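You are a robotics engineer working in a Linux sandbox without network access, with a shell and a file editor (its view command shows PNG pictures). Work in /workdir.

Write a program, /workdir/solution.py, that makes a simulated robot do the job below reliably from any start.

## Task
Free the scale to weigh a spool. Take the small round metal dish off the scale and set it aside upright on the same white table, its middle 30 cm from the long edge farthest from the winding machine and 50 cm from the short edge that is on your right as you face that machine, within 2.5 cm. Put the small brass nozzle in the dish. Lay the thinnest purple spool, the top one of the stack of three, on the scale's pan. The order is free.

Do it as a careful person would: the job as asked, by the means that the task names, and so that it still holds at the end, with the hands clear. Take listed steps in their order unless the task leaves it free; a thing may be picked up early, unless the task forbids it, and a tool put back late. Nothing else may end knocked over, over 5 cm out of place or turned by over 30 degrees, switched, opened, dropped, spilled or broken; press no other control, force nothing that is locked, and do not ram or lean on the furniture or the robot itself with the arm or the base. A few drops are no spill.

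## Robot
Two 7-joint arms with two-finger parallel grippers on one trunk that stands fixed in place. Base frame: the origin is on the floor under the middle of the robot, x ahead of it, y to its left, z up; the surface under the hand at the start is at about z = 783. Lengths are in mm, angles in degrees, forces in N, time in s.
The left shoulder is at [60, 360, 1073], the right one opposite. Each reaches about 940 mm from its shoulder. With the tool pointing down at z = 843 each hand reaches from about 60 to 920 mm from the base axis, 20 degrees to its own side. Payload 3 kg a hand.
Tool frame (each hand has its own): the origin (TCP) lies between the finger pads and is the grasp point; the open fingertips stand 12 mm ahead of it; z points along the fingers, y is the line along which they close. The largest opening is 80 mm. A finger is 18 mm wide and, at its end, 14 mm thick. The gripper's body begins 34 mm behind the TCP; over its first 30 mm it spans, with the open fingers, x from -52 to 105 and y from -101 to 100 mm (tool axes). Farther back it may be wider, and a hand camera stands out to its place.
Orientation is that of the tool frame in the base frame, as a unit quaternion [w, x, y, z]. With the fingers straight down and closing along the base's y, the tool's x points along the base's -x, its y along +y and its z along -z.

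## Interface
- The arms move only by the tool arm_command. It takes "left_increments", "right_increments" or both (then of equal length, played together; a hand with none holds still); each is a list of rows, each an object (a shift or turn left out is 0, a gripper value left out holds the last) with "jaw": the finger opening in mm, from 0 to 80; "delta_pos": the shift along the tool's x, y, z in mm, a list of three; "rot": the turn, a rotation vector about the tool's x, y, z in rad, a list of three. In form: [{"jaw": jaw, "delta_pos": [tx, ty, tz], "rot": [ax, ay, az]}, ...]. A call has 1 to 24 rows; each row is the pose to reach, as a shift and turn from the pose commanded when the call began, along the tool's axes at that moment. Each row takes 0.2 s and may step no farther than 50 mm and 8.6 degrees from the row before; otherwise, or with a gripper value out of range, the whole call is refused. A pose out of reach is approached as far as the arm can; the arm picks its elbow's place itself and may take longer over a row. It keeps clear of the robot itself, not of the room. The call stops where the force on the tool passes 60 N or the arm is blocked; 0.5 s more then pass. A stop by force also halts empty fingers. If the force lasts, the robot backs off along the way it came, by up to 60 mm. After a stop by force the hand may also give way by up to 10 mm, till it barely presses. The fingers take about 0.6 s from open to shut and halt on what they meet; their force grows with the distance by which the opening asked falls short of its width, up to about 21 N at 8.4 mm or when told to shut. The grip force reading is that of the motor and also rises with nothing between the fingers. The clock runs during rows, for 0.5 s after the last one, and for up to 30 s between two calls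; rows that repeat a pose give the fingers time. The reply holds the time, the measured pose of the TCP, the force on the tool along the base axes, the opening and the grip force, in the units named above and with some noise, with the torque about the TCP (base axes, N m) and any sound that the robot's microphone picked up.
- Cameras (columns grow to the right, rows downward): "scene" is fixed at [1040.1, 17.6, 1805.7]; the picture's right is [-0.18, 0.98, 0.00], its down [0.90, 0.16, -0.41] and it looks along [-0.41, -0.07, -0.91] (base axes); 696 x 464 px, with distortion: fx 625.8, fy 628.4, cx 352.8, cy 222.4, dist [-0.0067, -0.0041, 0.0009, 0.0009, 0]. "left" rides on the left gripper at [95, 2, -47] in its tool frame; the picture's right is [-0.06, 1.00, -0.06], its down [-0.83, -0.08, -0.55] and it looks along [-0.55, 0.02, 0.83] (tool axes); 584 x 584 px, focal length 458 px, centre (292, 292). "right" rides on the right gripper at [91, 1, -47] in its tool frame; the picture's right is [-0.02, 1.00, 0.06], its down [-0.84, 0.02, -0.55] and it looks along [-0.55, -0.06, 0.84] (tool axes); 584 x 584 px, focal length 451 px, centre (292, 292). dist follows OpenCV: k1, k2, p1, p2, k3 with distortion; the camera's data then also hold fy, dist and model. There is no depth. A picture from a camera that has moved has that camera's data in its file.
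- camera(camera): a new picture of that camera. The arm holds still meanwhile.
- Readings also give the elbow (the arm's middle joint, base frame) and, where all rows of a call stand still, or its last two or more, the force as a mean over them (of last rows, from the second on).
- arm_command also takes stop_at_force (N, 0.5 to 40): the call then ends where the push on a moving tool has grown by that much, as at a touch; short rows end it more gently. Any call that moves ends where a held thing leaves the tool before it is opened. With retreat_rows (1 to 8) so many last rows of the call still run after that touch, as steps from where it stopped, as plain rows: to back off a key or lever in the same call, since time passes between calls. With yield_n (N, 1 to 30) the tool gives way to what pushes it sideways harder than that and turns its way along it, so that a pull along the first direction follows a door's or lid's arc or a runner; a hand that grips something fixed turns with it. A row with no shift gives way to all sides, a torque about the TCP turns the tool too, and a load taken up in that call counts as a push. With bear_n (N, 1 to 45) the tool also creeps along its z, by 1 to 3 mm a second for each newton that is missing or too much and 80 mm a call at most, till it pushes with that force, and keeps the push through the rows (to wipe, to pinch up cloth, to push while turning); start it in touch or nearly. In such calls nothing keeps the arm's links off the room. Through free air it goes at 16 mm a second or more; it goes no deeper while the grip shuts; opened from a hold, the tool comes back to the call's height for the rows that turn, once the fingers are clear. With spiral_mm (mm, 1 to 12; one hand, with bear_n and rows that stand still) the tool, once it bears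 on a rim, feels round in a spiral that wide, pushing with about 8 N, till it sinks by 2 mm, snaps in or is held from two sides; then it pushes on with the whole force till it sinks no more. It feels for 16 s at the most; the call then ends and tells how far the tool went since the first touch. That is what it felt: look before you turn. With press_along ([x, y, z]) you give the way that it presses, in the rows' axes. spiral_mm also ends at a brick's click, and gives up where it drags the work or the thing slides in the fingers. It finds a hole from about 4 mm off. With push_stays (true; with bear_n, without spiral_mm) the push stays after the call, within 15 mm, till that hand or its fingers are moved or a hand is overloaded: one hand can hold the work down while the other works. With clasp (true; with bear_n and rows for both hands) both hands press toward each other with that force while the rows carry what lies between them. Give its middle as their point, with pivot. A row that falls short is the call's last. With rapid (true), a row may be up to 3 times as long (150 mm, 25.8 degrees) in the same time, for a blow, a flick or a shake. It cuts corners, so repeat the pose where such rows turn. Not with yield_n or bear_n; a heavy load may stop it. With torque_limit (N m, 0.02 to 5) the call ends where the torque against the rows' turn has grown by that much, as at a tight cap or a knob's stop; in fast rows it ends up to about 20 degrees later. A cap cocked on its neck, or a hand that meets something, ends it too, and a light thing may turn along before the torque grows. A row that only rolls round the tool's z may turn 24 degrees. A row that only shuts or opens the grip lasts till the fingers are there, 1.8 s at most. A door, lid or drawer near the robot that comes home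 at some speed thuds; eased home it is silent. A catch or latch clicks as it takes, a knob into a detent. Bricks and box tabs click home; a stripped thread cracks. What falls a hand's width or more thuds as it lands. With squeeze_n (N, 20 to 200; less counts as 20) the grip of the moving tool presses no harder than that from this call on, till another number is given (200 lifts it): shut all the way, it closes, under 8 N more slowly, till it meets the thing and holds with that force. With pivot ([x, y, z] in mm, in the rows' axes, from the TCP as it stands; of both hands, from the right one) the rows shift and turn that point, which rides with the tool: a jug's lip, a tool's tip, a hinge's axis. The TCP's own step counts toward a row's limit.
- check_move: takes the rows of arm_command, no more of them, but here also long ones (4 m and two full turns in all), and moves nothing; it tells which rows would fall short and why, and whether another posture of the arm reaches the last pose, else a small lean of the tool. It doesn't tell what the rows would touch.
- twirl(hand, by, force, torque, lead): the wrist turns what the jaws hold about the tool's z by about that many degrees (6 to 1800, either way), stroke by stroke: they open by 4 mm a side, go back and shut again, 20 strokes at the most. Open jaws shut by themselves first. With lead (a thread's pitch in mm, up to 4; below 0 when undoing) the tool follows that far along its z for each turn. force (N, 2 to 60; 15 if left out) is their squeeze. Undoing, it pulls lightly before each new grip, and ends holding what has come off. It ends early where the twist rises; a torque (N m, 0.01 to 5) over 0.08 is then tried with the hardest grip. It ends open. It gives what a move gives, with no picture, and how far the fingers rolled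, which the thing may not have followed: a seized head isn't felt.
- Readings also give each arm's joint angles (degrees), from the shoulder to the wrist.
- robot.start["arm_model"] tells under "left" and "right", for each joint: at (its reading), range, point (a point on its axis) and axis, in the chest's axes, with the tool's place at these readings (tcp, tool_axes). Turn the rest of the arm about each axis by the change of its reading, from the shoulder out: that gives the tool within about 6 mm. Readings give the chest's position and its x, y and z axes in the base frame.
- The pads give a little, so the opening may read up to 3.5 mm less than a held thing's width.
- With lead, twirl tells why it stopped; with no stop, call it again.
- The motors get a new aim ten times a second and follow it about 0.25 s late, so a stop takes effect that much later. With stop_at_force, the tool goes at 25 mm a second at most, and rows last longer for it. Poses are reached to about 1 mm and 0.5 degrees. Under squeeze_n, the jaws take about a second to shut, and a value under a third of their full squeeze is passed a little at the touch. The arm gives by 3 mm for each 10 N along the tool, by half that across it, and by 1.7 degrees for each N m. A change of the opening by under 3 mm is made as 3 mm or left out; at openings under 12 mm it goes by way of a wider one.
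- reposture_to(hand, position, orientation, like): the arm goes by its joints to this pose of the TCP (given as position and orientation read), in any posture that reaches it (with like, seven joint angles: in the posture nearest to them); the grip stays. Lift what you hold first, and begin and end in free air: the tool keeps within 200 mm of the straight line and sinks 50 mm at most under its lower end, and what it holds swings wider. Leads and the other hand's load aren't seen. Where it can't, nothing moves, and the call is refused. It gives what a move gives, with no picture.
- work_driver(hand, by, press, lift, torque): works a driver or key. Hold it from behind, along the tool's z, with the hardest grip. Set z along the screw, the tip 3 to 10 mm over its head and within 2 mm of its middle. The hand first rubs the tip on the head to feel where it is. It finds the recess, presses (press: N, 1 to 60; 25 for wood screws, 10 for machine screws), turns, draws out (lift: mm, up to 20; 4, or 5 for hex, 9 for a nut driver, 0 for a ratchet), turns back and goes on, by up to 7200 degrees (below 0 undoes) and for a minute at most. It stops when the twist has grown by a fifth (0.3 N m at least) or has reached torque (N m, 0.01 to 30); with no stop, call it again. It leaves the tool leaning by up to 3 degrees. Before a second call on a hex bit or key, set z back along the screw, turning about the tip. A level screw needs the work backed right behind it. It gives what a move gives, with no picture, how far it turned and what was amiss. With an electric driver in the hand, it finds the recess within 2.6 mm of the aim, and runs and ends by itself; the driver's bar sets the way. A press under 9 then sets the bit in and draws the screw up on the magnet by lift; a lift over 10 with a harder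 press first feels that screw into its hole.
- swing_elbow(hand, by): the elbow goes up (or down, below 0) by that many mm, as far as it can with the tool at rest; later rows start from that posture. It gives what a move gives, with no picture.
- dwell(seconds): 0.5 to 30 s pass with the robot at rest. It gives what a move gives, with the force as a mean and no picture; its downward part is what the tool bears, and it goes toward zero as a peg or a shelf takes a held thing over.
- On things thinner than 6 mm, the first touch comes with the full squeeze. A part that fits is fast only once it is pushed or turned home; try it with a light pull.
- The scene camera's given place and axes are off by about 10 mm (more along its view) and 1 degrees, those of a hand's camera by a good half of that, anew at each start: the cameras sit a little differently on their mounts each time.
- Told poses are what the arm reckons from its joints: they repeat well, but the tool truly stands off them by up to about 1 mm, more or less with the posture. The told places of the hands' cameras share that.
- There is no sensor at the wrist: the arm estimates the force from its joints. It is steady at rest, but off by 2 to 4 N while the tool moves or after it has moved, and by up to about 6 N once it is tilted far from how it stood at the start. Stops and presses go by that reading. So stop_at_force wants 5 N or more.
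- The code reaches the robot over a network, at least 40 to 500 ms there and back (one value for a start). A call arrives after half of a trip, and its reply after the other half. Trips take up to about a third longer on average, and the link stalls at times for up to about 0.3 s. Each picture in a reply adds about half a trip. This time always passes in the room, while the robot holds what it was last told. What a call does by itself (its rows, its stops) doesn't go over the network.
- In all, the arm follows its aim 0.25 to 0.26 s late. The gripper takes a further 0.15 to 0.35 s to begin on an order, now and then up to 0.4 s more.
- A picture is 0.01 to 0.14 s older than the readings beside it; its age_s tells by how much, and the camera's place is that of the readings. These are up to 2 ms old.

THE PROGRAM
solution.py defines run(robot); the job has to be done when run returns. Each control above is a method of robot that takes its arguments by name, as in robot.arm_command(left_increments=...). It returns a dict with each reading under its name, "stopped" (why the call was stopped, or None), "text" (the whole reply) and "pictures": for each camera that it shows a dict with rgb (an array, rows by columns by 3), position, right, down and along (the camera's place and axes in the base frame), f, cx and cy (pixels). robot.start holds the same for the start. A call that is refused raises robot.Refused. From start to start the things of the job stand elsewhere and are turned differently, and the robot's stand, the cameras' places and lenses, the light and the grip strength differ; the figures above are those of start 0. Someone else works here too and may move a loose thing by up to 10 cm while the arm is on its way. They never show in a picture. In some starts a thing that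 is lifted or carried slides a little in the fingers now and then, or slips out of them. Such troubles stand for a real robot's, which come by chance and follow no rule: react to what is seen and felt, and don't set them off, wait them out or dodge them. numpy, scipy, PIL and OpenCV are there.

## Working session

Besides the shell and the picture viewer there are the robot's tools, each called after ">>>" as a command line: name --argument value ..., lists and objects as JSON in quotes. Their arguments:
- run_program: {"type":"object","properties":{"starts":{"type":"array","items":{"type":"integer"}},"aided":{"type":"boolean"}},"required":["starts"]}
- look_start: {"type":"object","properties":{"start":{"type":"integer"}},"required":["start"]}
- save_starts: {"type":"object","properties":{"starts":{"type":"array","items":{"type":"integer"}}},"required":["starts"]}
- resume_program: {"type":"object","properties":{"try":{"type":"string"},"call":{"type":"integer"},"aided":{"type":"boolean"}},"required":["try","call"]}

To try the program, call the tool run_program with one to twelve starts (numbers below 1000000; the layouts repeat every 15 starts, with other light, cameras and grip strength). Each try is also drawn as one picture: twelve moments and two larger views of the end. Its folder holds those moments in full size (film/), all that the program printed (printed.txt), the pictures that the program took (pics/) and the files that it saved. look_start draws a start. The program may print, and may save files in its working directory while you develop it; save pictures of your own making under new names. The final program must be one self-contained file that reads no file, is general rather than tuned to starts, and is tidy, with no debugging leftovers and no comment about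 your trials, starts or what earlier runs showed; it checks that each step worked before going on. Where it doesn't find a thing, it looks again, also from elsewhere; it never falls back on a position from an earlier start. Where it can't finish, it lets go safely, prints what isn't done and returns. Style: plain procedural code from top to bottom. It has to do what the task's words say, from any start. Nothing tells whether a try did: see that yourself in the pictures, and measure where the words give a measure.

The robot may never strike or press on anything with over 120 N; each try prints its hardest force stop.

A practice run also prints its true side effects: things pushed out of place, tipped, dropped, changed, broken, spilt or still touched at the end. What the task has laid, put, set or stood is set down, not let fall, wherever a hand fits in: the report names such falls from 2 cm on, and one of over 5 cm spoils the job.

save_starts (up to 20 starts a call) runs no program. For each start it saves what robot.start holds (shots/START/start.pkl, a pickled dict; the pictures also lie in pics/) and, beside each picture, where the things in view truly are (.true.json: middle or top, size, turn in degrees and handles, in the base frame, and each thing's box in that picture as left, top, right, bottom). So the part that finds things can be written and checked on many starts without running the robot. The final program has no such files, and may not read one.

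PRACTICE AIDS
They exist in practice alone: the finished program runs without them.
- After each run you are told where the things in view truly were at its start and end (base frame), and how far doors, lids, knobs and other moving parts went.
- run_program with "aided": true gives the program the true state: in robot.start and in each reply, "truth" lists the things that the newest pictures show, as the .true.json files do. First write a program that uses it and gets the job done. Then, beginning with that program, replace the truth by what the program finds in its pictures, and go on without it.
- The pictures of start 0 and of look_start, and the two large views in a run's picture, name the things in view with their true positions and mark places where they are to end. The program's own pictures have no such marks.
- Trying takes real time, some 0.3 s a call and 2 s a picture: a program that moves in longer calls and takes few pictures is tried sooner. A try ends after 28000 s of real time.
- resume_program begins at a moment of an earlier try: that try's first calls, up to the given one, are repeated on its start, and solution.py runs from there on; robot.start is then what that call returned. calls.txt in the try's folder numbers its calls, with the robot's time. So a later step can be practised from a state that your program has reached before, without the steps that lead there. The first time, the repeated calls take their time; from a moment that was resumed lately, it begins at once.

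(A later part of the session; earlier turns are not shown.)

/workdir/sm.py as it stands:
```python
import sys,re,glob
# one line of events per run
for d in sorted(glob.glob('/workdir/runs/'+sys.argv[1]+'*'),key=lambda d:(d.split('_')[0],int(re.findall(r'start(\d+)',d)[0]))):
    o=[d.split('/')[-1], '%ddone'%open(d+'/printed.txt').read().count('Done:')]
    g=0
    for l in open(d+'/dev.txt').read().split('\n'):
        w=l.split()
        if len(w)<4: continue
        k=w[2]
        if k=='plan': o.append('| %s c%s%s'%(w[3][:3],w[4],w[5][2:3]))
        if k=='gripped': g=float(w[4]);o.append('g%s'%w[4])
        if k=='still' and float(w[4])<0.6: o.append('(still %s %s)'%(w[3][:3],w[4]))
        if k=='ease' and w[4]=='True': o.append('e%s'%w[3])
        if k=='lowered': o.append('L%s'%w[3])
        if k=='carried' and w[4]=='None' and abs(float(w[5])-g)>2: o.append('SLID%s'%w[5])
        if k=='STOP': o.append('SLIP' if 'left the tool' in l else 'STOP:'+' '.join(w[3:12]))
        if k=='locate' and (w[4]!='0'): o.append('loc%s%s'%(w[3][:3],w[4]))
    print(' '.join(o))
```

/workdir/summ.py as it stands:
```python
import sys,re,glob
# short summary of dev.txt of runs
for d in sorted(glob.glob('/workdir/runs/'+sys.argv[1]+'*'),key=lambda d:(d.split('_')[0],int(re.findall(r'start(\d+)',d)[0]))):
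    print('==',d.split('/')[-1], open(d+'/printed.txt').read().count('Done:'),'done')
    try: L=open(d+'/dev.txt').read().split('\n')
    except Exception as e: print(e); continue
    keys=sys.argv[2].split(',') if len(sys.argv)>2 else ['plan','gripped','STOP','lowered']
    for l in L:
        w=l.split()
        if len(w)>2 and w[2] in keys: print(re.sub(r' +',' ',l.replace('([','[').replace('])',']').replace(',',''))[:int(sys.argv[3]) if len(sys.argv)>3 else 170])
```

>>> run_program --starts '[22,23,24,25,26,27,28,29]' --aided true

```text
start 22: the program ran to its end; ended at 191 s after 101 calls; force stops 0; side effects: none; picture: runs/017_start22/film.png
truly, at the start (base frame, mm): sample pan middle [901.0, 170.0, 878.0], turned -117.0 degrees; weighing table top top [649.0, 57.0, 772.0], turned -90.0 degrees; brass nozzle middle [861.0, -216.0, 789.0], turned -132.0 degrees; filament spool middle [567.0, 121.0, 908.0], turned -40.0 degrees; counting scale pan top [843.0, 189.0, 860.0], turned -16.0 degrees; filament spool middle [565.0, 120.0, 863.0], turned 80.0 degrees; marker pen middle [765.0, -142.0, 781.0], turned -63.0 degrees; cleaning rag middle [508.0, -151.0, 773.0], its own corners [[419.0, -52.0, 773.0], [452.0, -267.0, 773.0], [591.0, -249.0, 773.0], [558.0, -34.0, 773.0]], 100% lying open; filament spool middle [567.0, 126.0, 805.0], turned -93.0 degrees; filament spool middle [608.0, -439.0, 805.0], turned -90.0 degrees; counting scale tare key middle [868.0, 26.0, 825.0], slid to -0.0 (shut 0.0, open 2.0); work order middle [541.0, 462.0, 772.0], its own corners [[426.0, 519.0, 772.0], [448.0, 373.0, 772.0], [656.0, 404.0, 772.0], [634.0, 550.0, 773.0]], 100% lying open
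truly, at the end (base frame, mm): sample pan middle [644.0, -89.0, 790.0], turned -69.0 degrees; weighing table top top [649.0, 57.0, 772.0], turned -90.0 degrees; brass nozzle middle [647.0, -89.0, 793.0], turned -134.0 degrees; filament spool middle [845.0, 187.0, 880.0], turned -40.0 degrees; counting scale pan top [843.0, 189.0, 860.0], turned -16.0 degrees; work order middle [541.0, 462.0, 772.0], its own corners [[426.0, 519.0, 772.0], [448.0, 373.0, 772.0], [656.0, 404.0, 772.0], [634.0, 550.0, 773.0]], 100% lying open; filament spool middle [608.0, -439.0, 805.0], turned -90.0 degrees
truly, parts that move: counting scale tare key slides from 0 (shut) to 2 (open) mm: -0 at the start, -0 to -0 on the way, -0 at the end; line fifteen winder spindle turns from 0 (shut) to 360 (open) degrees: 0 at the start, 0 to 0 on the way, 0 at the end
Done: the dish set aside at its spot on the table
Done: the top spool laid on the scale's pan
Done: the nozzle put in the dish

start 23: the program ran to its end; ended at 185 s after 102 calls; force stops 0; side effects: none; picture: runs/017_start23/film.png
truly, at the start (base frame, mm): sample pan middle [772.0, 222.0, 880.0], turned 23.0 degrees; weighing table top top [666.0, 75.0, 775.0], turned -85.0 degrees; brass nozzle middle [872.0, -212.0, 792.0], turned -71.0 degrees; filament spool middle [552.0, 145.0, 911.0], turned -14.0 degrees; counting scale pan top [802.0, 223.0, 863.0], turned 5.0 degrees; filament spool middle [551.0, 153.0, 866.0], turned 102.0 degrees; filament spool middle [550.0, 138.0, 808.0], turned -89.0 degrees; filament spool middle [664.0, -423.0, 808.0], turned -85.0 degrees; cleaning rag middle [542.0, -144.0, 775.0], its own corners [[445.0, -53.0, 775.0], [494.0, -264.0, 775.0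], [632.0, -235.0, 775.0], [582.0, -24.0, 775.0]], 100% lying open; work order middle [526.0, 469.0, 775.0], its own corners [[407.0, 518.0, 775.0], [440.0, 373.0, 775.0], [645.0, 421.0, 775.0], [612.0, 565.0, 776.0]], 100% lying open
truly, at the end (base frame, mm): sample pan middle [673.0, -70.0, 792.0], turned 23.0 degrees; weighing table top top [666.0, 75.0, 775.0], turned -85.0 degrees; brass nozzle middle [677.0, -70.0, 795.0], turned -72.0 degrees; filament spool middle [804.0, 224.0, 883.0], turned -13.0 degrees; counting scale pan top [802.0, 223.0, 863.0], turned 5.0 degrees; work order middle [526.0, 469.0, 775.0], its own corners [[407.0, 518.0, 775.0], [440.0, 373.0, 775.0], [645.0, 421.0, 775.0], [612.0, 565.0, 776.0]], 100% lying open; filament spool middle [664.0, -423.0, 808.0], turned -85.0 degrees
truly, parts that move: counting scale tare key slides from 0 (shut) to 2 (open) mm: -0 at the start, -0 to -0 on the way, -0 at the end
Done: the dish set aside at its spot on the table
Done: the top spool laid on the scale's pan
Done: the nozzle put in the dish

start 24: the program ran to its end; ended at 227 s after 102 calls; force stops 0; side effects: none; picture: runs/017_start24/film.png
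truly, at the start (base frame, mm): sample pan middle [839.0, 43.0, 879.0], turned 13.0 degrees; weighing table top top [646.0, -71.0, 773.0], turned -93.0 degrees; brass nozzle middle [769.0, -388.0, 790.0], turned -120.0 degrees; filament spool middle [589.0, -8.0, 909.0], turned 127.0 degrees; counting scale pan top [868.0, 57.0, 861.0], turned -13.0 degrees; filament spool middle [588.0, -4.0, 864.0], turned -129.0 degrees; filament spool middle [587.0, 2.0, 806.0], turned -98.0 degrees; counting scale middle [860.0, 21.0, 817.0], turned -13.0 degrees; cleaning rag middle [491.0, -269.0, 774.0], its own corners [[409.0, -165.0, 774.0], [427.0, -381.0, 774.0], [566.0, -372.0, 774.0], [548.0, -156.0, 774.0]], 100% lying open; marker pen middle [758.0, -279.0, 782.0], turned -57.0 degrees
truly, at the end (base frame, mm): sample pan middle [633.0, -216.0, 791.0], turned 11.0 degrees; weighing table top top [646.0, -71.0, 773.0], turned -93.0 degrees; brass nozzle middle [634.0, -216.0, 794.0], turned -119.0 degrees; filament spool middle [869.0, 57.0, 881.0], turned 127.0 degrees; counting scale pan top [868.0, 57.0, 861.0], turned -13.0 degrees; filament spool middle [571.0, -563.0, 806.0], turned -93.0 degrees; work order middle [565.0, 340.0, 774.0], its own corners [[455.0, 405.0, 774.0], [466.0, 258.0, 774.0], [676.0, 274.0, 774.0], [664.0, 422.0, 775.0]], 100% lying open
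truly, parts that move: counting scale tare key slides from 0 (shut) to 2 (open) mm: -0 at the start, -0 to -0 on the way, -0 at the end; line fifteen winder clamp lever turns from 0 (shut) to 70 (open) degrees: 0 at the start, 0 to 0 on the way, 0 at the end
Done: the dish set aside at its spot on the table
Done: the top spool laid on the scale's pan
Done: the nozzle put in the dish

start 25: the program ran to its end; ended at 174 s after 100 calls; force stops 0; side effects: none; picture: runs/017_start25/film.png
truly, at the start (base frame, mm): sample pan middle [833.0, 139.0, 891.0], turned 2.0 degrees; weighing table top top [709.0, -33.0, 786.0], turned -94.0 degrees; brass nozzle middle [905.0, -277.0, 802.0], turned -131.0 degrees; filament spool middle [614.0, 37.0, 921.0], turned 98.0 degrees; counting scale pan top [875.0, 97.0, 873.0], turned -14.0 degrees; filament spool middle [610.0, 36.0, 876.0], turned -165.0 degrees; cleaning rag middle [554.0, -230.0, 786.0], its own corners [[472.0, -126.0, 786.0], [489.0, -342.0, 786.0], [629.0, -334.0, 786.0], [612.0, -117.0, 786.0]], 100% lying open; filament spool middle [618.0, 40.0, 818.0], turned -108.0 degrees; filament spool middle [633.0, -525.0, 818.0], turned -94.0 degrees; work order middle [630.0, 378.0, 786.0], its own corners [[519.0, 444.0, 786.0], [531.0, 296.0, 786.0], [740.0, 312.0, 786.0], [729.0, 460.0, 787.0]], 100% lying open
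truly, at the end (base frame, mm): sample pan middle [693.0, -180.0, 803.0], turned -27.0 degrees; weighing table top top [709.0, -33.0, 786.0], turned -94.0 degrees; brass nozzle middle [699.0, -183.0, 806.0], turned -144.0 degrees; filament spool middle [877.0, 97.0, 893.0], turned 98.0 degrees; counting scale pan top [875.0, 97.0, 873.0], turned -14.0 degrees; filament spool middle [633.0, -525.0, 818.0], turned -94.0 degrees; work order middle [630.0, 378.0, 786.0], its own corners [[519.0, 444.0, 786.0], [531.0, 296.0, 786.0], [740.0, 312.0, 786.0], [729.0, 460.0, 787.0]], 100% lying open
truly, parts that move: counting scale tare key slides from 0 (shut) to 2 (open) mm: -0 at the start, -0 to -0 on the way, -0 at the end; line fifteen winder clamp lever turns from 0 (shut) to 70 (open) degrees: 0 at the start, 0 to 0 on the way, 0 at the end; line fifteen winder length dial turns from 0 (shut) to 100 (open) degrees: 100 at the start, 100 to 100 on the way, 100 at the end; line fifteen winder spindle turns from 0 (shut) to 360 (open) degrees: 0 at the start, 0 to 0 on the way, 0 at the end
Done: the dish set aside at its spot on the table
Done: the top spool laid on the scale's pan
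Done: the nozzle put in the dish

start 26: the program ran to its end; ended at 223 s after 114 calls; force stops 0; side effects: none; picture: runs/017_start26/film.png
truly, at the start (base frame, mm): sample pan middle [843.0, -16.0, 890.0], turned 17.0 degrees; weighing table top top [624.0, -88.0, 784.0], turned -95.0 degrees; brass nozzle middle [788.0, -576.0, 801.0], turned 46.0 degrees; filament spool middle [550.0, -12.0, 920.0], turned -174.0 degrees; counting scale pan top [836.0, 38.0, 872.0], turned -18.0 degrees; filament spool middle [553.0, -11.0, 875.0], turned -27.0 degrees; cleaning rag middle [463.0, -281.0, 785.0], its own corners [[384.0, -174.0, 785.0], [394.0, -391.0, 785.0], [535.0, -387.0, 785.0], [524.0, -170.0, 785.0]], 100% lying open; filament spool middle [547.0, -13.0, 817.0], turned -110.0 degrees; filament spool middle [533.0, -578.0, 817.0], turned -95.0 degrees
truly, at the end (base frame, mm): sample pan middle [606.0, -233.0, 802.0], turned 35.0 degrees; weighing table top top [624.0, -88.0, 784.0], turned -95.0 degrees; brass nozzle middle [609.0, -230.0, 805.0], turned 70.0 degrees; filament spool middle [835.0, 38.0, 892.0], turned -174.0 degrees; counting scale pan top [836.0, 38.0, 872.0], turned -18.0 degrees; filament spool middle [533.0, -578.0, 817.0], turned -95.0 degrees; work order middle [558.0, 325.0, 785.0], its own corners [[450.0, 394.0, 785.0], [456.0, 246.0, 785.0], [666.0, 255.0, 785.0], [659.0, 403.0, 786.0]], 100% lying open; cleaning rag middle [463.0, -281.0, 785.0], its own corners [[384.0, -174.0, 785.0], [394.0, -391.0, 785.0], [535.0, -387.0, 785.0], [524.0, -170.0, 785.0]], 100% lying open
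truly, parts that move: counting scale tare key slides from 0 (shut) to 2 (open) mm: -0 at the start, -0 to -0 on the way, -0 at the end; line fifteen winder clamp lever turns from 0 (shut) to 70 (open) degrees: 0 at the start, 0 to 0 on the way, 0 at the end; line fifteen winder spindle turns from 0 (shut) to 360 (open) degrees: 0 at the start, 0 to 0 on the way, 0 at the end
Done: the dish set aside at its spot on the table
Done: the top spool laid on the scale's pan
Done: the nozzle put in the dish

start 27: the program ran to its end; ended at 180 s after 101 calls; force stops 0; side effects: none; picture: runs/017_start27/film.png
truly, at the start (base frame, mm): sample pan middle [928.0, 160.0, 877.0], turned 169.0 degrees; weighing table top top [663.0, 11.0, 772.0], turned -90.0 degrees; brass nozzle middle [833.0, -259.0, 789.0], turned 106.0 degrees; filament spool middle [582.0, 92.0, 908.0], turned -54.0 degrees; counting scale pan top [867.0, 162.0, 860.0], turned -7.0 degrees; filament spool middle [582.0, 95.0, 863.0], turned -167.0 degrees; cleaning rag middle [521.0, -197.0, 772.0], its own corners [[432.0, -98.0, 772.0], [464.0, -313.0, 772.0], [604.0, -295.0, 772.0], [571.0, -80.0, 772.0]], 100% lying open; filament spool middle [576.0, 88.0, 805.0], turned -86.0 degrees; marker pen middle [795.0, -135.0, 781.0], turned 6.0 degrees; work order middle [555.0, 416.0, 772.0], its own corners [[441.0, 474.0, 772.0], [462.0, 327.0, 772.0], [670.0, 358.0, 772.0], [649.0, 504.0, 773.0]], 100% lying open; filament spool middle [621.0, -485.0, 805.0], turned -90.0 degrees
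truly, at the end (base frame, mm): sample pan middle [659.0, -136.0, 789.0], turned -177.0 degrees; weighing table top top [663.0, 11.0, 772.0], turned -90.0 degrees; brass nozzle middle [659.0, -137.0, 792.0], turned 105.0 degrees; filament spool middle [865.0, 158.0, 880.0], turned -62.0 degrees; counting scale pan top [867.0, 162.0, 860.0], turned -7.0 degrees; filament spool middle [621.0, -485.0, 805.0], turned -90.0 degrees; work order middle [555.0, 416.0, 772.0], its own corners [[441.0, 474.0, 772.0], [462.0, 327.0, 772.0], [670.0, 358.0, 772.0], [649.0, 504.0, 773.0]], 100% lying open
truly, parts that move: counting scale tare key slides from 0 (shut) to 2 (open) mm: -0 at the start, -0 to -0 on the way, -0 at the end; line fifteen winder spindle turns from 0 (shut) to 360 (open) degrees: 0 at the start, 0 to 0 on the way, 0 at the end
Done: the dish set aside at its spot on the table
Done: the top spool laid on the scale's pan
Done: the nozzle put in the dish

start 28: the program ran to its end; ended at 201 s after 101 calls; force stops 0; side effects: none; picture: runs/017_start28/film.png
truly, at the start (base frame, mm): sample pan middle [809.0, 240.0, 895.0], turned 104.0 degrees; weighing table top top [662.0, 95.0, 789.0], turned -84.0 degrees; brass nozzle middle [827.0, -268.0, 806.0], turned 147.0 degrees; filament spool middle [582.0, 160.0, 925.0], turned -88.0 degrees; counting scale pan top [844.0, 262.0, 877.0], turned -3.0 degrees; cleaning rag middle [543.0, -126.0, 790.0], its own corners [[444.0, -37.0, 790.0], [498.0, -247.0, 790.0], [635.0, -215.0, 790.0], [581.0, -5.0, 790.0]], 100% lying open; filament spool middle [582.0, 161.0, 880.0], turned -100.0 degrees; filament spool middle [671.0, -403.0, 822.0], turned -84.0 degrees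; marker pen middle [850.0, -36.0, 798.0], turned 39.0 degrees; filament spool middle [581.0, 173.0, 822.0], turned -78.0 degrees
truly, at the end (base frame, mm): sample pan middle [674.0, -49.0, 807.0], turned 105.0 degrees; weighing table top top [662.0, 95.0, 789.0], turned -84.0 degrees; brass nozzle middle [675.0, -51.0, 810.0], turned 147.0 degrees; filament spool middle [842.0, 259.0, 897.0], turned -90.0 degrees; counting scale pan top [844.0, 262.0, 877.0], turned -3.0 degrees; work order middle [514.0, 487.0, 790.0], its own corners [[394.0, 532.0, 790.0], [430.0, 389.0, 790.0], [634.0, 441.0, 790.0], [597.0, 584.0, 791.0]], 100% lying open; filament spool middle [671.0, -403.0, 822.0], turned -84.0 degrees
truly, parts that move: counting scale tare key slides from 0 (shut) to 2 (open) mm: -0 at the start, -0 to -0 on the way, -0 at the end; line fifteen winder clamp lever turns from 0 (shut) to 70 (open) degrees: 0 at the start, 0 to 0 on the way, 0 at the end; line fifteen winder emergency stop knob slides from 0 (shut) to 14 (open) mm: 0 at the start, 0 to 0 on the way, 0 at the end; line fifteen winder reset button slides from 0 (shut) to 4 (open) mm: -0 at the start, -0 to -0 on the way, -0 at the end
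Done: the dish set aside at its spot on the table
Done: the top spool laid on the scale's pan
Done: the nozzle put in the dish

start 29: the program ran to its end; ended at 180 s after 101 calls; force stops 0; side effects: none; picture: runs/017_start29/film.png
truly, at the start (base frame, mm): sample pan middle [875.0, 75.0, 896.0], turned 46.0 degrees; weighing table top top [678.0, -1.0, 790.0], turned -92.0 degrees; brass nozzle middle [850.0, -437.0, 807.0], turned 20.0 degrees; filament spool middle [588.0, 65.0, 926.0], turned 57.0 degrees; counting scale pan top [882.0, 124.0, 878.0], turned -14.0 degrees; filament spool middle [593.0, 67.0, 881.0], turned 174.0 degrees; cleaning rag middle [528.0, -203.0, 791.0], its own corners [[443.0, -100.0, 791.0], [467.0, -316.0, 791.0], [607.0, -304.0, 791.0], [583.0, -88.0, 791.0]], 100% lying open; filament spool middle [604.0, 71.0, 823.0], turned -84.0 degrees; work order middle [587.0, 408.0, 790.0], its own corners [[475.0, 470.0, 790.0], [490.0, 323.0, 790.0], [699.0, 345.0, 790.0], [683.0, 492.0, 791.0]], 100% lying open; filament spool middle [616.0, -495.0, 823.0], turned -92.0 degrees; marker pen middle [816.0, -233.0, 799.0], turned -38.0 degrees
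truly, at the end (base frame, mm): sample pan middle [664.0, -145.0, 807.0], turned 107.0 degrees; weighing table top top [678.0, -1.0, 790.0], turned -92.0 degrees; brass nozzle middle [667.0, -146.0, 811.0], turned 21.0 degrees; filament spool middle [883.0, 127.0, 898.0], turned 58.0 degrees; counting scale pan top [882.0, 124.0, 878.0], turned -14.0 degrees; filament spool middle [616.0, -495.0, 823.0], turned -92.0 degrees; work order middle [587.0, 408.0, 790.0], its own corners [[475.0, 470.0, 790.0], [490.0, 323.0, 790.0], [699.0, 345.0, 790.0], [683.0, 492.0, 791.0]], 100% lying open
truly, parts that move: counting scale tare key slides from 0 (shut) to 2 (open) mm: -0 at the start, -0 to -0 on the way, -0 at the end
Done: the dish set aside at its spot on the table
Done: the top spool laid on the scale's pan
Done: the nozzle put in the dish
```

```bash
cd /workdir && ls && python3 sm.py 017 && cat build.sh && wc -l src/*.py
```

```text
build.sh
ed.py
final_v1.py
geo.py
mont.py
mot.py
moves.py
off.py
pics
pics.py
runs
shots
sm.py
solution.py
src
src_v1
start0
summ.py
t1.py
t2.py
t3.py
t4.py
truth.py
x_drop.py
x_stage.py
017_start22 3done | dis c0.41l g2.9 L-1.0 | spo c0.0l g55.9 e6.3 L1.3 | noz c2.19r g30.7 e6.6 L1.6
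017_start23 3done | dis c0.0l g3.0 L-0.8 | spo c0.0l g56.1 e4.2 L-0.8 | noz c2.47r g30.7 e5.6 L0.6
017_start24 3done | dis c0.79l g3.8 e4.8 L-0.2 | spo c0.84l g56.2 e3.6 L-1.6 | noz c0.9r g30.4 e6.5 L1.4
017_start25 3done | dis c1.0l g3.7 L-1.9 | spo c0.62l g57.8 e6.2 L1.2 | noz c4.41r g31.3 e6.6 L1.5
017_start26 3done | dis c0.65r g4.6 e4.2 L-0.9 | spo c0.63l g54.5 e4.3 L-0.7 | noz c0.93r (still noz 0.13) locnoz1 | noz c2.53r g30.4 e6.3 L1.2
017_start27 3done | dis c1.17l g4.3 e5.5 L0.1 | spo c0.0l g56.2 e12.6 e12.4 L20.3 | noz c0.75r g30.4 e6.1 L1.0
017_start28 3done | dis c0.0l g4.3 e4.6 L-0.4 | spo c0.0l g55.0 e4.3 L-0.7 | noz c0.69r g30.7 e6.5 L1.4
017_start29 3done | dis c0.7l g3.2 e5.0 L-0.0 | spo c0.56l g56.9 e4.4 L-0.7 | noz c1.3r g30.6 e6.2 L1.1
#!/bin/bash
# build.sh dev|final
cd /workdir
if [ "$1" = dev ]; then cat src/[a-f]_*.py src/dev.py $2 > solution.py; else cat src/[a-f]_*.py | grep -v '^ *DEV(' > solution.py; fi
python3 -c "import runpy; runpy.run_path('solution.py')" && wc -l solution.py
   78 src/a_head.py
  231 src/b_motion.py
  142 src/c_camera.py
   43 src/collect.py
  262 src/d_see.py
   30 src/dev.py
  250 src/e_look.py
  286 src/f_task.py
 1322 total
```

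```bash
cd /workdir && python3 summ.py 017 survey,big,first 200 | head -60
```

```text
== 017_start22 3 done
 15 34 survey 771.3201426706509 [645.6 -87.5 771.3] [841.4 189.6 858.4] 0.75 [565.1 122.1 927.9] 0.77
 15 34 big [ 607.4 -438.5 837.1] 0.78
 15 34 first dish ([901.2 169.7 894.6] 0.81)
 15 34 first nozzle ([ 860.7 -216.8 778.3] 0.7)
== 017_start23 3 done
 15 32 survey 775.310887842453 [673.5 -70.7 775.3] [803.6 223.6 862.2] 0.74 [551.2 145.5 928.7] 0.75
 15 32 big [ 664.4 -422.4 840.8] 0.79
 15 32 first dish ([771.9 222.2 900.2] 0.81)
 15 32 first nozzle ([ 874.3 -213.6 782.3] 0.56)
== 017_start24 3 done
 15 44 survey 773.3389408789413 [ 632.4 -214.9 773.3] [866.1 56.2 861.3] 0.73 [588.7 -9. 927.6] 0.77
 15 44 big [ 570.8 -562.7 840.5] 0.83
 15 44 first dish ([837.2 43.8 899.1] 0.75)
 15 44 first nozzle ([ 770. -388. 780.3] 0.74)
== 017_start25 3 done
 15 35 survey 784.7136455564553 [ 694.9 -178.2 784.7] [876.4 98.3 870.4] 0.78 [614.6 34.8 939.8] 0.82
 15 35 big [ 632.6 -525.3 851.3] 0.85
 15 35 first dish ([834.3 139.2 908.3] 0.85)
 15 35 first nozzle ([ 905.6 -278.7 791.7] 0.58)
== 017_start26 3 done
 15 34 survey 785.3174744994527 [ 606.8 -232.1 785.3] [834.3 39.4 872.4] 0.72 [551.4 -12.6 939.7] 0.79
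 15 34 big [ 533. -577.5 851.8] 0.85
 15 34 first dish ([842.5 -16.6 904.8] 0.76)
 15 34 first nozzle ([ 790.8 -576.8 792.3] 0.55)
== 017_start27 3 done
 15 32 survey 771.8450770148368 [ 657.7 -134.6 771.8] [865.2 161.7 859.1] 0.72 [581. 92.2 927.6] 0.82
 15 32 big [ 619.9 -483.9 839.4] 0.77
 15 32 first dish ([928.9 159.3 895.6] 0.83)
 15 32 first nozzle ([ 833.7 -259.5 778.8] 0.59)
== 017_start28 3 done
 15 38 survey 789.4396552677451 [673.3 -49.6 789.4] [842.7 261.6 877.8] 0.73 [581.5 161.1 945.3] 0.8
 15 38 big [ 671.6 -401.8 856.8] 0.83
 15 38 first dish ([808.9 240.6 913.4] 0.75)
 15 38 first nozzle ([ 830.1 -266.4 796.4] 0.65)
== 017_start29 3 done
 15 34 survey 788.7308626588433 [ 667.6 -144.2 788.7] [880.7 126. 876.7] 0.8 [588.1 64.5 943.8] 0.79
 15 34 big [ 616.7 -492.6 852.6] 0.79
 15 34 first dish ([874.7 75.9 907.3] 0.82)
 15 34 first nozzle ([ 851.1 -436.2 795.7] 0.49)
```

```bash
cd /workdir && ./build.sh final && sed -n 1,450p solution.py
```

```text
1234 solution.py
"""Free the scale: dish to its spot on the table, nozzle into the dish, top spool onto the pan.

Lengths are in mm and angles in degrees, in the robot's base frame. The dict `s` that is handed
from function to function holds the robot, its newest reading and what has been seen so far.
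"""
import itertools

import cv2
import numpy as np
from scipy.optimize import least_squares
from scipy.spatial.transform import Rotation

UP = np.array([0.0, 0.0, 1.0])
SIDE = {"left": 1, "right": -1}

# The arm: link lengths, and where the wrist sits behind and beside the grasp point.
UPPER_ARM, FOREARM, FOREARM_BEND = 326.6, 392.8, 12.1
WRIST_BACK, WRIST_ASIDE = 207.0, 88.0
INFEASIBLE = 1000.0

# The hand as balls (x, y, z, radius) in the tool frame: body, camera, box at the back, flange.
HAND = np.array(
    [(x, y, -34, 0) for x in (-21, 21) for y in range(-100, 101, 25)]
    + [(x, y, -100, 0) for x in (-32, 32) for y in (-104, -50, 50, 104)]
    + [(x, y, z, 0) for x, z in ((80, -32), (108, -45), (108, -75), (-52, -42), (-52, -90))
       for y in (-24, 24)]
    + [(0, 0, -135, 55), (0, 0, -WRIST_BACK, 58)], float)
FINGERTIPS = np.array([(x, y, 12, 0) for x in (-9, 9) for y in (-54, 0, 54)], float)

# Nominal shapes of the things; places, heights and tilts are measured.
DISH_RIM, DISH_FLOOR, DISH_HEIGHT, DISH_BOTTOM = 45.0, 38.0, 36.0, 3.0
SPOOL_RIM, SPOOL_HOLE, SPOOL_HEIGHT = 82.5, 26.5, 40.0
BIG_SPOOL_RIM, BIG_SPOOL_HEIGHT, STACK_HEIGHT = 100.0, 66.0, 156.0
NOZZLE_FLATS, NOZZLE_HEX, NOZZLE_HEIGHT = 28.0, 14.0, 34.0
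PAN_HALF, PAN_HEIGHT = (113.0, 108.0), 88.0
MACHINE_GAP = 50.0

# Where the dish is to stand.
FROM_LONG_EDGE, FROM_SHORT_EDGE, GOAL_TOLERANCE = 300.0, 500.0, 25.0

# The part of the room in front of the robot that is searched, and where the search for the
# table's height begins.
WORK_AREA = (200.0, -850.0), (1120.0, 800.0)
ROUGH_TABLE_HEIGHT = 783.0

# Survey pictures: the place looked at (ahead, and toward the hand's own side), the camera's
# distance from it, and the tool's heading and lean.
SLANTED_STATIONS = [(600, 300, 400, 120, 0), (600, 300, 330, 60, 10)]
OVERHEAD_STATIONS = {
    "right": [(540, 200, 480, 0, 30), (480, 500, 520, 20, 30),
              (770, 480, 520, 20, 32), (770, 250, 500, 0, 32)],
    "left": [(540, 330, 480, 10, 30), (600, 100, 520, 0, 30),
             (790, 50, 500, 0, 34), (790, 260, 480, 10, 34)]}

# The steps of the job, and how each thing is looked at: its radius and height, the camera's
# distance, and how well its model has to fit the pictures.
STEPS = {"dish": "the dish set aside at its spot on the table",
         "spool": "the top spool laid on the scale's pan",
         "nozzle": "the nozzle put in the dish"}
SIZES = {"dish": (DISH_RIM, DISH_HEIGHT), "spool": (SPOOL_RIM, SPOOL_HEIGHT),
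         "nozzle": (18.0, NOZZLE_HEIGHT)}
LOOK_DISTANCE = {"dish": 250, "spool": 300, "nozzle": 230}
GOOD_FIT = {"dish": 0.68, "spool": 0.68, "nozzle": 0.4, "scale": 0.65}
SURVEY_FIT, SURE_FIT = 0.55, 0.78

# How each thing is handled: the fingers' opening before the grip, their gap in a good grip, and
# how high the thing passes over others.
OPENING = {"dish": 22, "spool": 80, "nozzle": 46}
HELD_GAP = {"dish": (1.5, 9), "spool": (48, 66), "nozzle": (23, 37)}
CARRY_MARGIN = {"dish": 14, "spool": 20, "nozzle": 10}
APPROACH = 44.0        # the last picture before a grip is taken this far short of it
LOW_THINGS = 20.0      # the height allowed for pens, rags and papers anywhere on the table
TIP_CLEARANCE = 2.0    # the fingertips' least height over the table
SLIDE_DROP = 20.0      # how much lower a thing may hang once it has slid in the fingers
EMPTY_GAP = 1.5        # fingers closer than this hold nothing
PAD_GIVE = 3.7         # opening by this much frees a thing, and still fits inside the dish
TOUCH_FORCE = 8.0
MOST_TRIES, MOST_ROUNDS = 6, 4


# ---------------------------------------------------------------- geometry

def unit(v):
    return v / np.maximum(np.linalg.norm(v, axis=-1, keepdims=True), 1e-9)


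def direction(angle):
    """Level unit vector(s) at this angle from the base's x."""
    a = np.radians(angle)
    return np.stack([np.cos(a), np.sin(a), np.zeros_like(a)], -1)


def bearing(v):
    return np.degrees(np.arctan2(v[..., 1], v[..., 0]))


def turn(angle):
    """Rotation(s) about the vertical."""
    return Rotation.from_rotvec(np.multiply.outer(np.radians(angle), UP)).as_matrix()


def tipping(normal):
    """The least rotation(s) that take the vertical to this normal."""
    angle = np.arccos(np.clip(normal[..., 2:], -1, 1))
    return Rotation.from_rotvec(unit(np.cross(UP, normal) + [1e-8, 0, 0]) * angle).as_matrix()


def tilt_of(normal):
    return np.degrees(np.arccos(np.clip(normal[..., 2], -1, 1)))


def flat_distance(a, b):
    return np.linalg.norm((np.asarray(a) - b)[..., :2], axis=-1)


def combinations(*choices):
    """Every combination of the choices, as one array for each of them."""
    return np.array(list(itertools.product(*choices)), float).T


def tool_axes(heading, lean, roll=0.0):
    """Tool axes with the camera's side toward `heading` and the fingers leaning that way."""
    angles = np.stack(np.broadcast_arrays(heading, roll, np.negative(lean)), -1)
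    return Rotation.from_euler("ZXY", angles, degrees=True).as_matrix() * [1, -1, -1]


def tool_angles(hand, axes):
    """Heading, lean and roll of tool axes, the heading counted the way this wrist can turn."""
    heading, roll, back = Rotation.from_matrix(axes * [1, -1, -1]).as_euler("ZXY", degrees=True).T
    heading = SIDE[hand] * ((SIDE[hand] * heading + 80) % 360 - 80)
    return np.stack([heading, -back, roll], -1)


def solid(centre, top, radius=0.0, half=(0.0, 0.0), yaw=0.0):
    """An obstacle: an upright box with rounded corners, or a cylinder if it has only a radius."""
    return {"centre": np.array(centre[:2]), "top": top, "radius": radius,
            "half": np.array(half), "axes": turn(yaw)[:2, :2]}


def side_gap(points, body):
    """Level distance of points from an obstacle's outline, below zero within it."""
    d = np.abs((points[..., :2] - body["centre"]) @ body["axes"]) - body["half"]
    return np.linalg.norm(np.maximum(d, 0), axis=-1) + np.minimum(d.max(-1), 0) - body["radius"]


def clearance(balls, solids):
    """For each set of balls, its least distance from the obstacles."""
    least = np.full(balls.shape[:-2], 1000.0)
    for body in solids:
        aside, above = side_gap(balls, body), balls[..., 2] - body["top"]
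        gap = np.hypot(np.maximum(aside, 0), np.maximum(above, 0))
        gap += np.minimum(np.maximum(aside, above), 0) - balls[..., 3]
        least = np.minimum(least, gap.min(-1))
    return least


def carried(balls, places, axes):
    """Balls given in the tool frame, at each of these tool poses."""
    centres = places[:, None] + balls[:, :3] @ axes.transpose(0, 2, 1)
    return np.concatenate([centres, np.broadcast_to(balls[:, 3:], centres.shape[:2] + (1,))], -1)


# ---------------------------------------------------------------- what the arm can reach

def arm_posture(s, hand, places, axes):
    """The elbow-up posture at each tool pose: stretch, wrist bend, wrist twist, and its balls."""
    shoulder, z = s["shoulder"][hand], axes[:, :, 2]
    flange = places - WRIST_BACK * z

    def across(v):
        return v - (v * z).sum(-1, keepdims=True) * z

    offset = unit(across((flange - shoulder) * [1, 1, 0]))
    for _ in range(12):
        wrist = flange - WRIST_ASIDE * offset
        stretch = np.linalg.norm(wrist - shoulder, axis=-1, keepdims=True)
        out = (wrist - shoulder) / stretch
        sag = unit(out * out[:, 2:] - UP)
        cosine = (FOREARM ** 2 + stretch ** 2 - UPPER_ARM ** 2) / (2 * FOREARM * stretch)
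        dip = np.arccos(np.clip(cosine, -1, 1)) + np.radians(FOREARM_BEND)
        forearm = out * np.cos(dip) + sag * np.sin(dip)
        offset = unit(offset + 0.7 * unit(across(forearm)))
    bend = np.degrees(np.arcsin(np.clip((forearm * offset).sum(-1), -1, 1)))
    twist = np.degrees(np.arctan2(-(offset * axes[:, :, 1]).sum(-1),
                                  -(offset * axes[:, :, 0]).sum(-1)))
    twist = (SIDE[hand] * twist + 225) % 360 - 225
    pin = np.cross(z, offset)
    parts = [(wrist, 58), (wrist + 70 * pin, 58), (wrist - 70 * pin, 58),
             (wrist - 150 * forearm, 80)]
    links = np.stack([np.insert(centre, 3, radius, axis=1) for centre, radius in parts], 1)
    return stretch[:, 0], bend, twist, np.concatenate([carried(HAND, places, axes), links], 1)


def shortfall(value, easy, limit):
    """A cost that is 0 up to `easy`, 1 at `limit`, and infeasible beyond it."""
    x = np.maximum((value - easy) / (limit - easy), 0)
    return x ** 2 + INFEASIBLE * (x > 1)


def pose_cost(s, hand, places, axes, solids):
    """How awkward each tool pose is for the arm, and how near it comes to the obstacles."""
    stretch, bend, twist, balls = arm_posture(s, hand, places, axes)
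    return (shortfall(stretch, 690, 714) + shortfall(stretch, 330, 270) + shortfall(bend, 20, 6)
            + shortfall(twist, -185, -203) + shortfall(twist, 60, 95)
            + 2 * shortfall(clearance(balls, solids), 25, 3))


# ---------------------------------------------------------------- moving

def tool_pose(s, hand):
    w, x, y, z = s["reading"][hand + "_orientation"]
    return (np.array(s["reading"][hand + "_position"], float),
            Rotation.from_quat([x, y, z, w]).as_matrix())


def command(s, hand, rows, **options):
    s["reading"] = s["robot"].arm_command(**{hand + "_increments": rows}, **options)
    return s["reading"]["stopped"]


def follow(s, hand, places, axes, step, jaw=None, **options):
    """Move through these tool poses, at most `step` mm a row. Returns why it stopped, if it did."""
    here, now = tool_pose(s, hand)
    way = np.hstack([np.vstack([here, places]), tool_angles(hand, np.array([now, *axes]))])
    change = np.diff(way, axis=0)
    lengths = np.maximum(np.linalg.norm(change[:, :3], axis=1) / step,
                         np.abs(change[:, 3:]).sum(1) / np.clip(step / 4, 2, 7.5))
    marks = np.concatenate([[0], np.cumsum(lengths + 1e-6)])
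    stops = np.linspace(0, marks[-1], int(np.ceil(marks[-1])) + 1)[1:]
    way = np.column_stack([np.interp(stops, marks, column) for column in way.T])
    for part in np.array_split(way, int(np.ceil(len(way) / 24))):
        here, now = tool_pose(s, hand)
        shifts = (part[:, :3] - here) @ now
        turns = Rotation.from_matrix(now.T @ tool_axes(*part[:, 3:].T)).as_rotvec()
        if np.linalg.norm(shifts[0]) > 49 or np.degrees(np.linalg.norm(turns[0])) > 8.5:
            return "the arm fell short"
        rows = [{"delta_pos": a.tolist(), "rot": b.tolist()} for a, b in zip(shifts, turns)]
        if jaw is not None:
            rows[0]["jaw"] = float(jaw)
        if command(s, hand, rows, **options):
            break
    return s["reading"]["stopped"]


def ease(s, hand, place, axes, step, near=0.0):
    """Move gently to a pose, or till the tool touches something. Returns whether it got there.

    The force reading is rough, so a stop farther than `near` from the pose has to come twice.
    """
    left = np.inf
    for _ in range(4):
        stopped = follow(s, hand, [place], [axes], step, stop_at_force=TOUCH_FORCE)
        before, left = left, np.linalg.norm(place - tool_pose(s, hand)[0])
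        if not stopped or left < near or left > before - 2:
            break
    return left < 4


def set_jaw(s, hand, opening):
    command(s, hand, [{"jaw": float(np.clip(opening, 0, 80))}] * 2)


def route(s, hand, place, axes, solids, load, margin):
    """Tool poses from here to above `place`: the lowest way over or round the obstacles."""
    here, now = tool_pose(s, hand)
    part = np.linspace(0, 1, 41)[:, None]
    angles = (1 - part) * tool_angles(hand, now) + part * tool_angles(hand, axes)
    turns = tool_axes(*angles.T)
    aside = unit(np.cross(UP, place - here))
    best = None
    for bow in (0, -20, 20, -45, 45, -80, 80):
        places = (1 - part) * here + part * place + 4 * part * (1 - part) * bow * aside
        if load is not FINGERTIPS:
            places[:, 2] = min(here[2], place[2])
        balls = np.concatenate([arm_posture(s, hand, places, turns)[3],
                                carried(load, places, turns)], 1)
        room = balls[..., 3] + margin
        lift = np.zeros(len(places))
        for body in solids:
            if np.isfinite(body["top"]):
                gap = np.maximum(side_gap(balls, body) - 8, 0)
                need = body["top"] + np.sqrt(np.maximum(room ** 2 - gap ** 2, 0)) - balls[..., 2]
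                lift = np.maximum(lift, np.where(gap < room, need, 0).max(1))
        apart = np.abs(part - part.T) * max(flat_distance(here, place), 100)
        places[:, 2] = (places[:, 2] + lift - 1.5 * apart).max(1)
        cost = (pose_cost(s, hand, places, turns, solids).mean()
                + places[:, 2].mean() / 10 + abs(bow) / 60)
        if best is None or cost < best[0]:
            best = cost, places
    return best[1], turns


def travel(s, hand, place, axes, jaw=None):
    """Take the empty hand to a pose in free air. Returns whether it got there."""
    for _ in range(3):
        places, turns = route(s, hand, place, axes, obstacles(s), FINGERTIPS, 30)
        follow(s, hand, [*places, place], [*turns, axes], 36, jaw)
        here, now = tool_pose(s, hand)
        if np.linalg.norm(here - place) < 6 and np.trace(now.T @ axes) > 2.997:
            return True
    return False


def park(s, hand):
    """Lift the hand and take it to its own side, out of the other arm's way."""
    place = s["shoulder"][hand] + [370, 190 * SIDE[hand], 70]
    if np.linalg.norm(tool_pose(s, hand)[0] - place) > 20:
        travel(s, hand, place, tool_axes(45 * SIDE[hand], 10), 80)


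# ---------------------------------------------------------------- pictures and calibration

def project(view, points):
    """Pixel columns and rows of points in the base frame."""
    local = (points - view["place"].astype(points.dtype)) @ view["axes"].astype(points.dtype)
    depth = np.maximum(local[..., 2], 1.0)
    return (view["cx"] + view["f"] * local[..., 0] / depth,
            view["cy"] + view["f"] * local[..., 1] / depth)


def shows(view, point):
    column, row = np.array(project(view, point)).astype(int)
    rows, columns = view["clear"].shape
    return 0 <= row < rows and 0 <= column < columns and view["clear"][row, column] > 0


def on_level(view, columns, rows, height):
    """Where the rays through these pixels meet the level plane at this height."""
    local = np.stack(np.broadcast_arrays(columns - view["cx"], rows - view["cy"], view["f"]), -1)
    rays = local @ view["axes"].T
    return view["place"] + rays * (height - view["place"][2]) / rays[..., 2:]


def correct(view, error):
    """Set a view's pose from the told one and its camera's mounting error (shift and turn)."""
    place, axes = view["told"]
    view["place"] = place + axes @ error[:3]
    view["axes"] = axes @ cv2.Rodrigues(np.radians(error[3:]))[0]


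def make_view(s, camera, picture):
    """A picture freed of distortion, with its pose and a mask of what the fingers leave clear."""
    rgb, f, cx, cy = np.asarray(picture["rgb"]), picture["f"], picture["cx"], picture["cy"]
    if "dist" in picture:
        lens = np.array([[f, 0, cx], [0, picture["fy"], cy], [0, 0, 1]])
        plain = np.array([[f, 0, cx], [0, f, cy], [0, 0, 1]])
        rgb = cv2.undistort(rgb, lens, np.array(picture["dist"], float), None, plain)
    axes = np.column_stack([picture["right"], picture["down"], picture["along"]])
    view = {"camera": camera, "rgb": rgb, "f": float(f), "cx": float(cx), "cy": float(cy),
            "told": (np.array(picture["position"], float), axes)}
    correct(view, s["camera error"][camera])
    view["clear"] = np.pad(np.ones(np.array(rgb.shape[:2]) - 8, np.uint8), 4)
    if camera in SIDE:
        here, now = tool_pose(s, camera)
        half = s["reading"][camera + "_finger_gap"] / 2
        finger = np.array([(x, half + y, z) for x in (-13, 13)
                           for y, z in ((-3, 15), (19, 15), (-3, -34), (36, -34))], float)
        for side in (1, -1):
            pixels = np.column_stack(project(view, here + (finger * [1, side, 1]) @ now.T))
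            cv2.fillConvexPoly(view["clear"], cv2.convexHull(pixels.astype(np.int32)), 0)
    return view


def take(s, camera):
    return make_view(s, camera, s["robot"].camera(camera=camera)["pictures"][camera])


def level_grid(low, high, height, pitch):
    """Points of a level map: its rows run along x and its columns along y."""
    x, y = np.mgrid[low[0]:high[0]:pitch, low[1]:high[1]:pitch]
    return np.dstack([x, y, np.full(x.shape, height)]).astype(np.float32)


def flatten(view, grid):
    """The picture as a map over these points, and where that map is valid."""
    columns, rows = project(view, grid)
    return (cv2.remap(view["rgb"].astype(np.float32), columns, rows, cv2.INTER_LINEAR,
                      borderMode=cv2.BORDER_REPLICATE),
            cv2.remap(view["clear"], columns, rows, cv2.INTER_NEAREST))


def table_matches(views, height, reach):
    """Patches of the table top that two views share: (view, view, pixels, pixels) for each pair."""
    pitch, half = 1.5, 15
    grid = level_grid(*WORK_AREA, height, pitch)
    maps = []
    for view in views:
        rgb, valid = flatten(view, grid)
        grey = np.log(rgb.mean(-1) + 20)
        detail = cv2.GaussianBlur(grey, (0, 0), 1.1) - cv2.GaussianBlur(grey, (0, 0), 6)
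        valid = cv2.erode(valid, np.ones((2 * half + 9,) * 2, np.uint8), borderValue=0)
        maps.append((np.pad(detail, reach), valid))
    matches = []
    for a, b in itertools.combinations(range(len(views)), 2):
        shared = np.argwhere((maps[a][1] & maps[b][1])[::22, ::22]) * 22
        pairs = []
        for row, column in shared:
            i, j, size = row - half, column - half, 2 * half + 1
            patch = maps[a][0][i + reach:i + reach + size, j + reach:j + reach + size]
            window = maps[b][0][i:i + size + 2 * reach, j:j + size + 2 * reach]
            fit = cv2.matchTemplate(window, patch, cv2.TM_CCOEFF_NORMED)
            u, v = np.unravel_index(fit.argmax(), fit.shape)
            if fit[u, v] < 0.7 or not (2 < u < 2 * reach - 2 and 2 < v < 2 * reach - 2):
                continue
            peak = fit[u - 1:u + 2, v - 1:v + 2].copy()
            fit[u - 3:u + 4, v - 3:v + 4] = 0
            if fit.max() < peak[1, 1] - 0.08:
                fine = [(p[2] - p[0]) / (4 * p[1] - 2 * p[0] - 2 * p[2] + 1e-9)
                        for p in (peak[:, 1], peak[1])]
                moved = pitch * np.array([u - reach + fine[0], v - reach + fine[1], 0])
                pairs.append((grid[row, column], grid[row, column] + moved))
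        if pairs:
            pairs = np.array(pairs, float)
            matches.append((views[a], views[b],
                            project(views[a], pairs[:, 0]), project(views[b], pairs[:, 1])))
    return matches


def calibrate(s, views):
    """Find the cameras' mounting errors and the table's height from the table's own texture.

    Returns the table's height, or None if too few patches agree.
    """
    cameras = ("left", "right", "scene")
    spread = np.array(([5.0] * 3 + [0.5] * 3) * 2 + [10.0] * 3 + [1.0] * 3 + [20.0])

    def misses(unknowns, matches):
        s["camera error"] = dict(zip(cameras, unknowns[:-1].reshape(3, 6)))
        for view in views:
            correct(view, s["camera error"][view["camera"]])
        height = ROUGH_TABLE_HEIGHT + unknowns[-1]
        return np.vstack([(on_level(a, *in_a, height) - on_level(b, *in_b, height))[:, :2]
                          for a, b, in_a, in_b in matches])

    def residuals(unknowns, matches, weights):
        return np.concatenate([(misses(unknowns, matches) * weights).ravel(), unknowns / spread])

    unknowns = np.zeros(len(spread))
    for reach, widths in ((32, (20, 10, 5, 3, 2, 2)), (8, (1.5, 1.0, 0.7, 0.7))):
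        matches = table_matches(views, ROUGH_TABLE_HEIGHT + unknowns[-1], reach)
        if not matches:
            return None
        for width in widths:
            miss = np.linalg.norm(misses(unknowns, matches), axis=1, keepdims=True)
            weights = 0.7 / width / (1 + (miss / width) ** 2)
            unknowns = least_squares(residuals, unknowns, x_scale=spread, max_nfev=3,
                                     args=(matches, weights)).x
    agreeing = (np.linalg.norm(misses(unknowns, matches), axis=1) < 1.5).sum()
    return ROUGH_TABLE_HEIGHT + unknowns[-1] if agreeing > 60 else None
```

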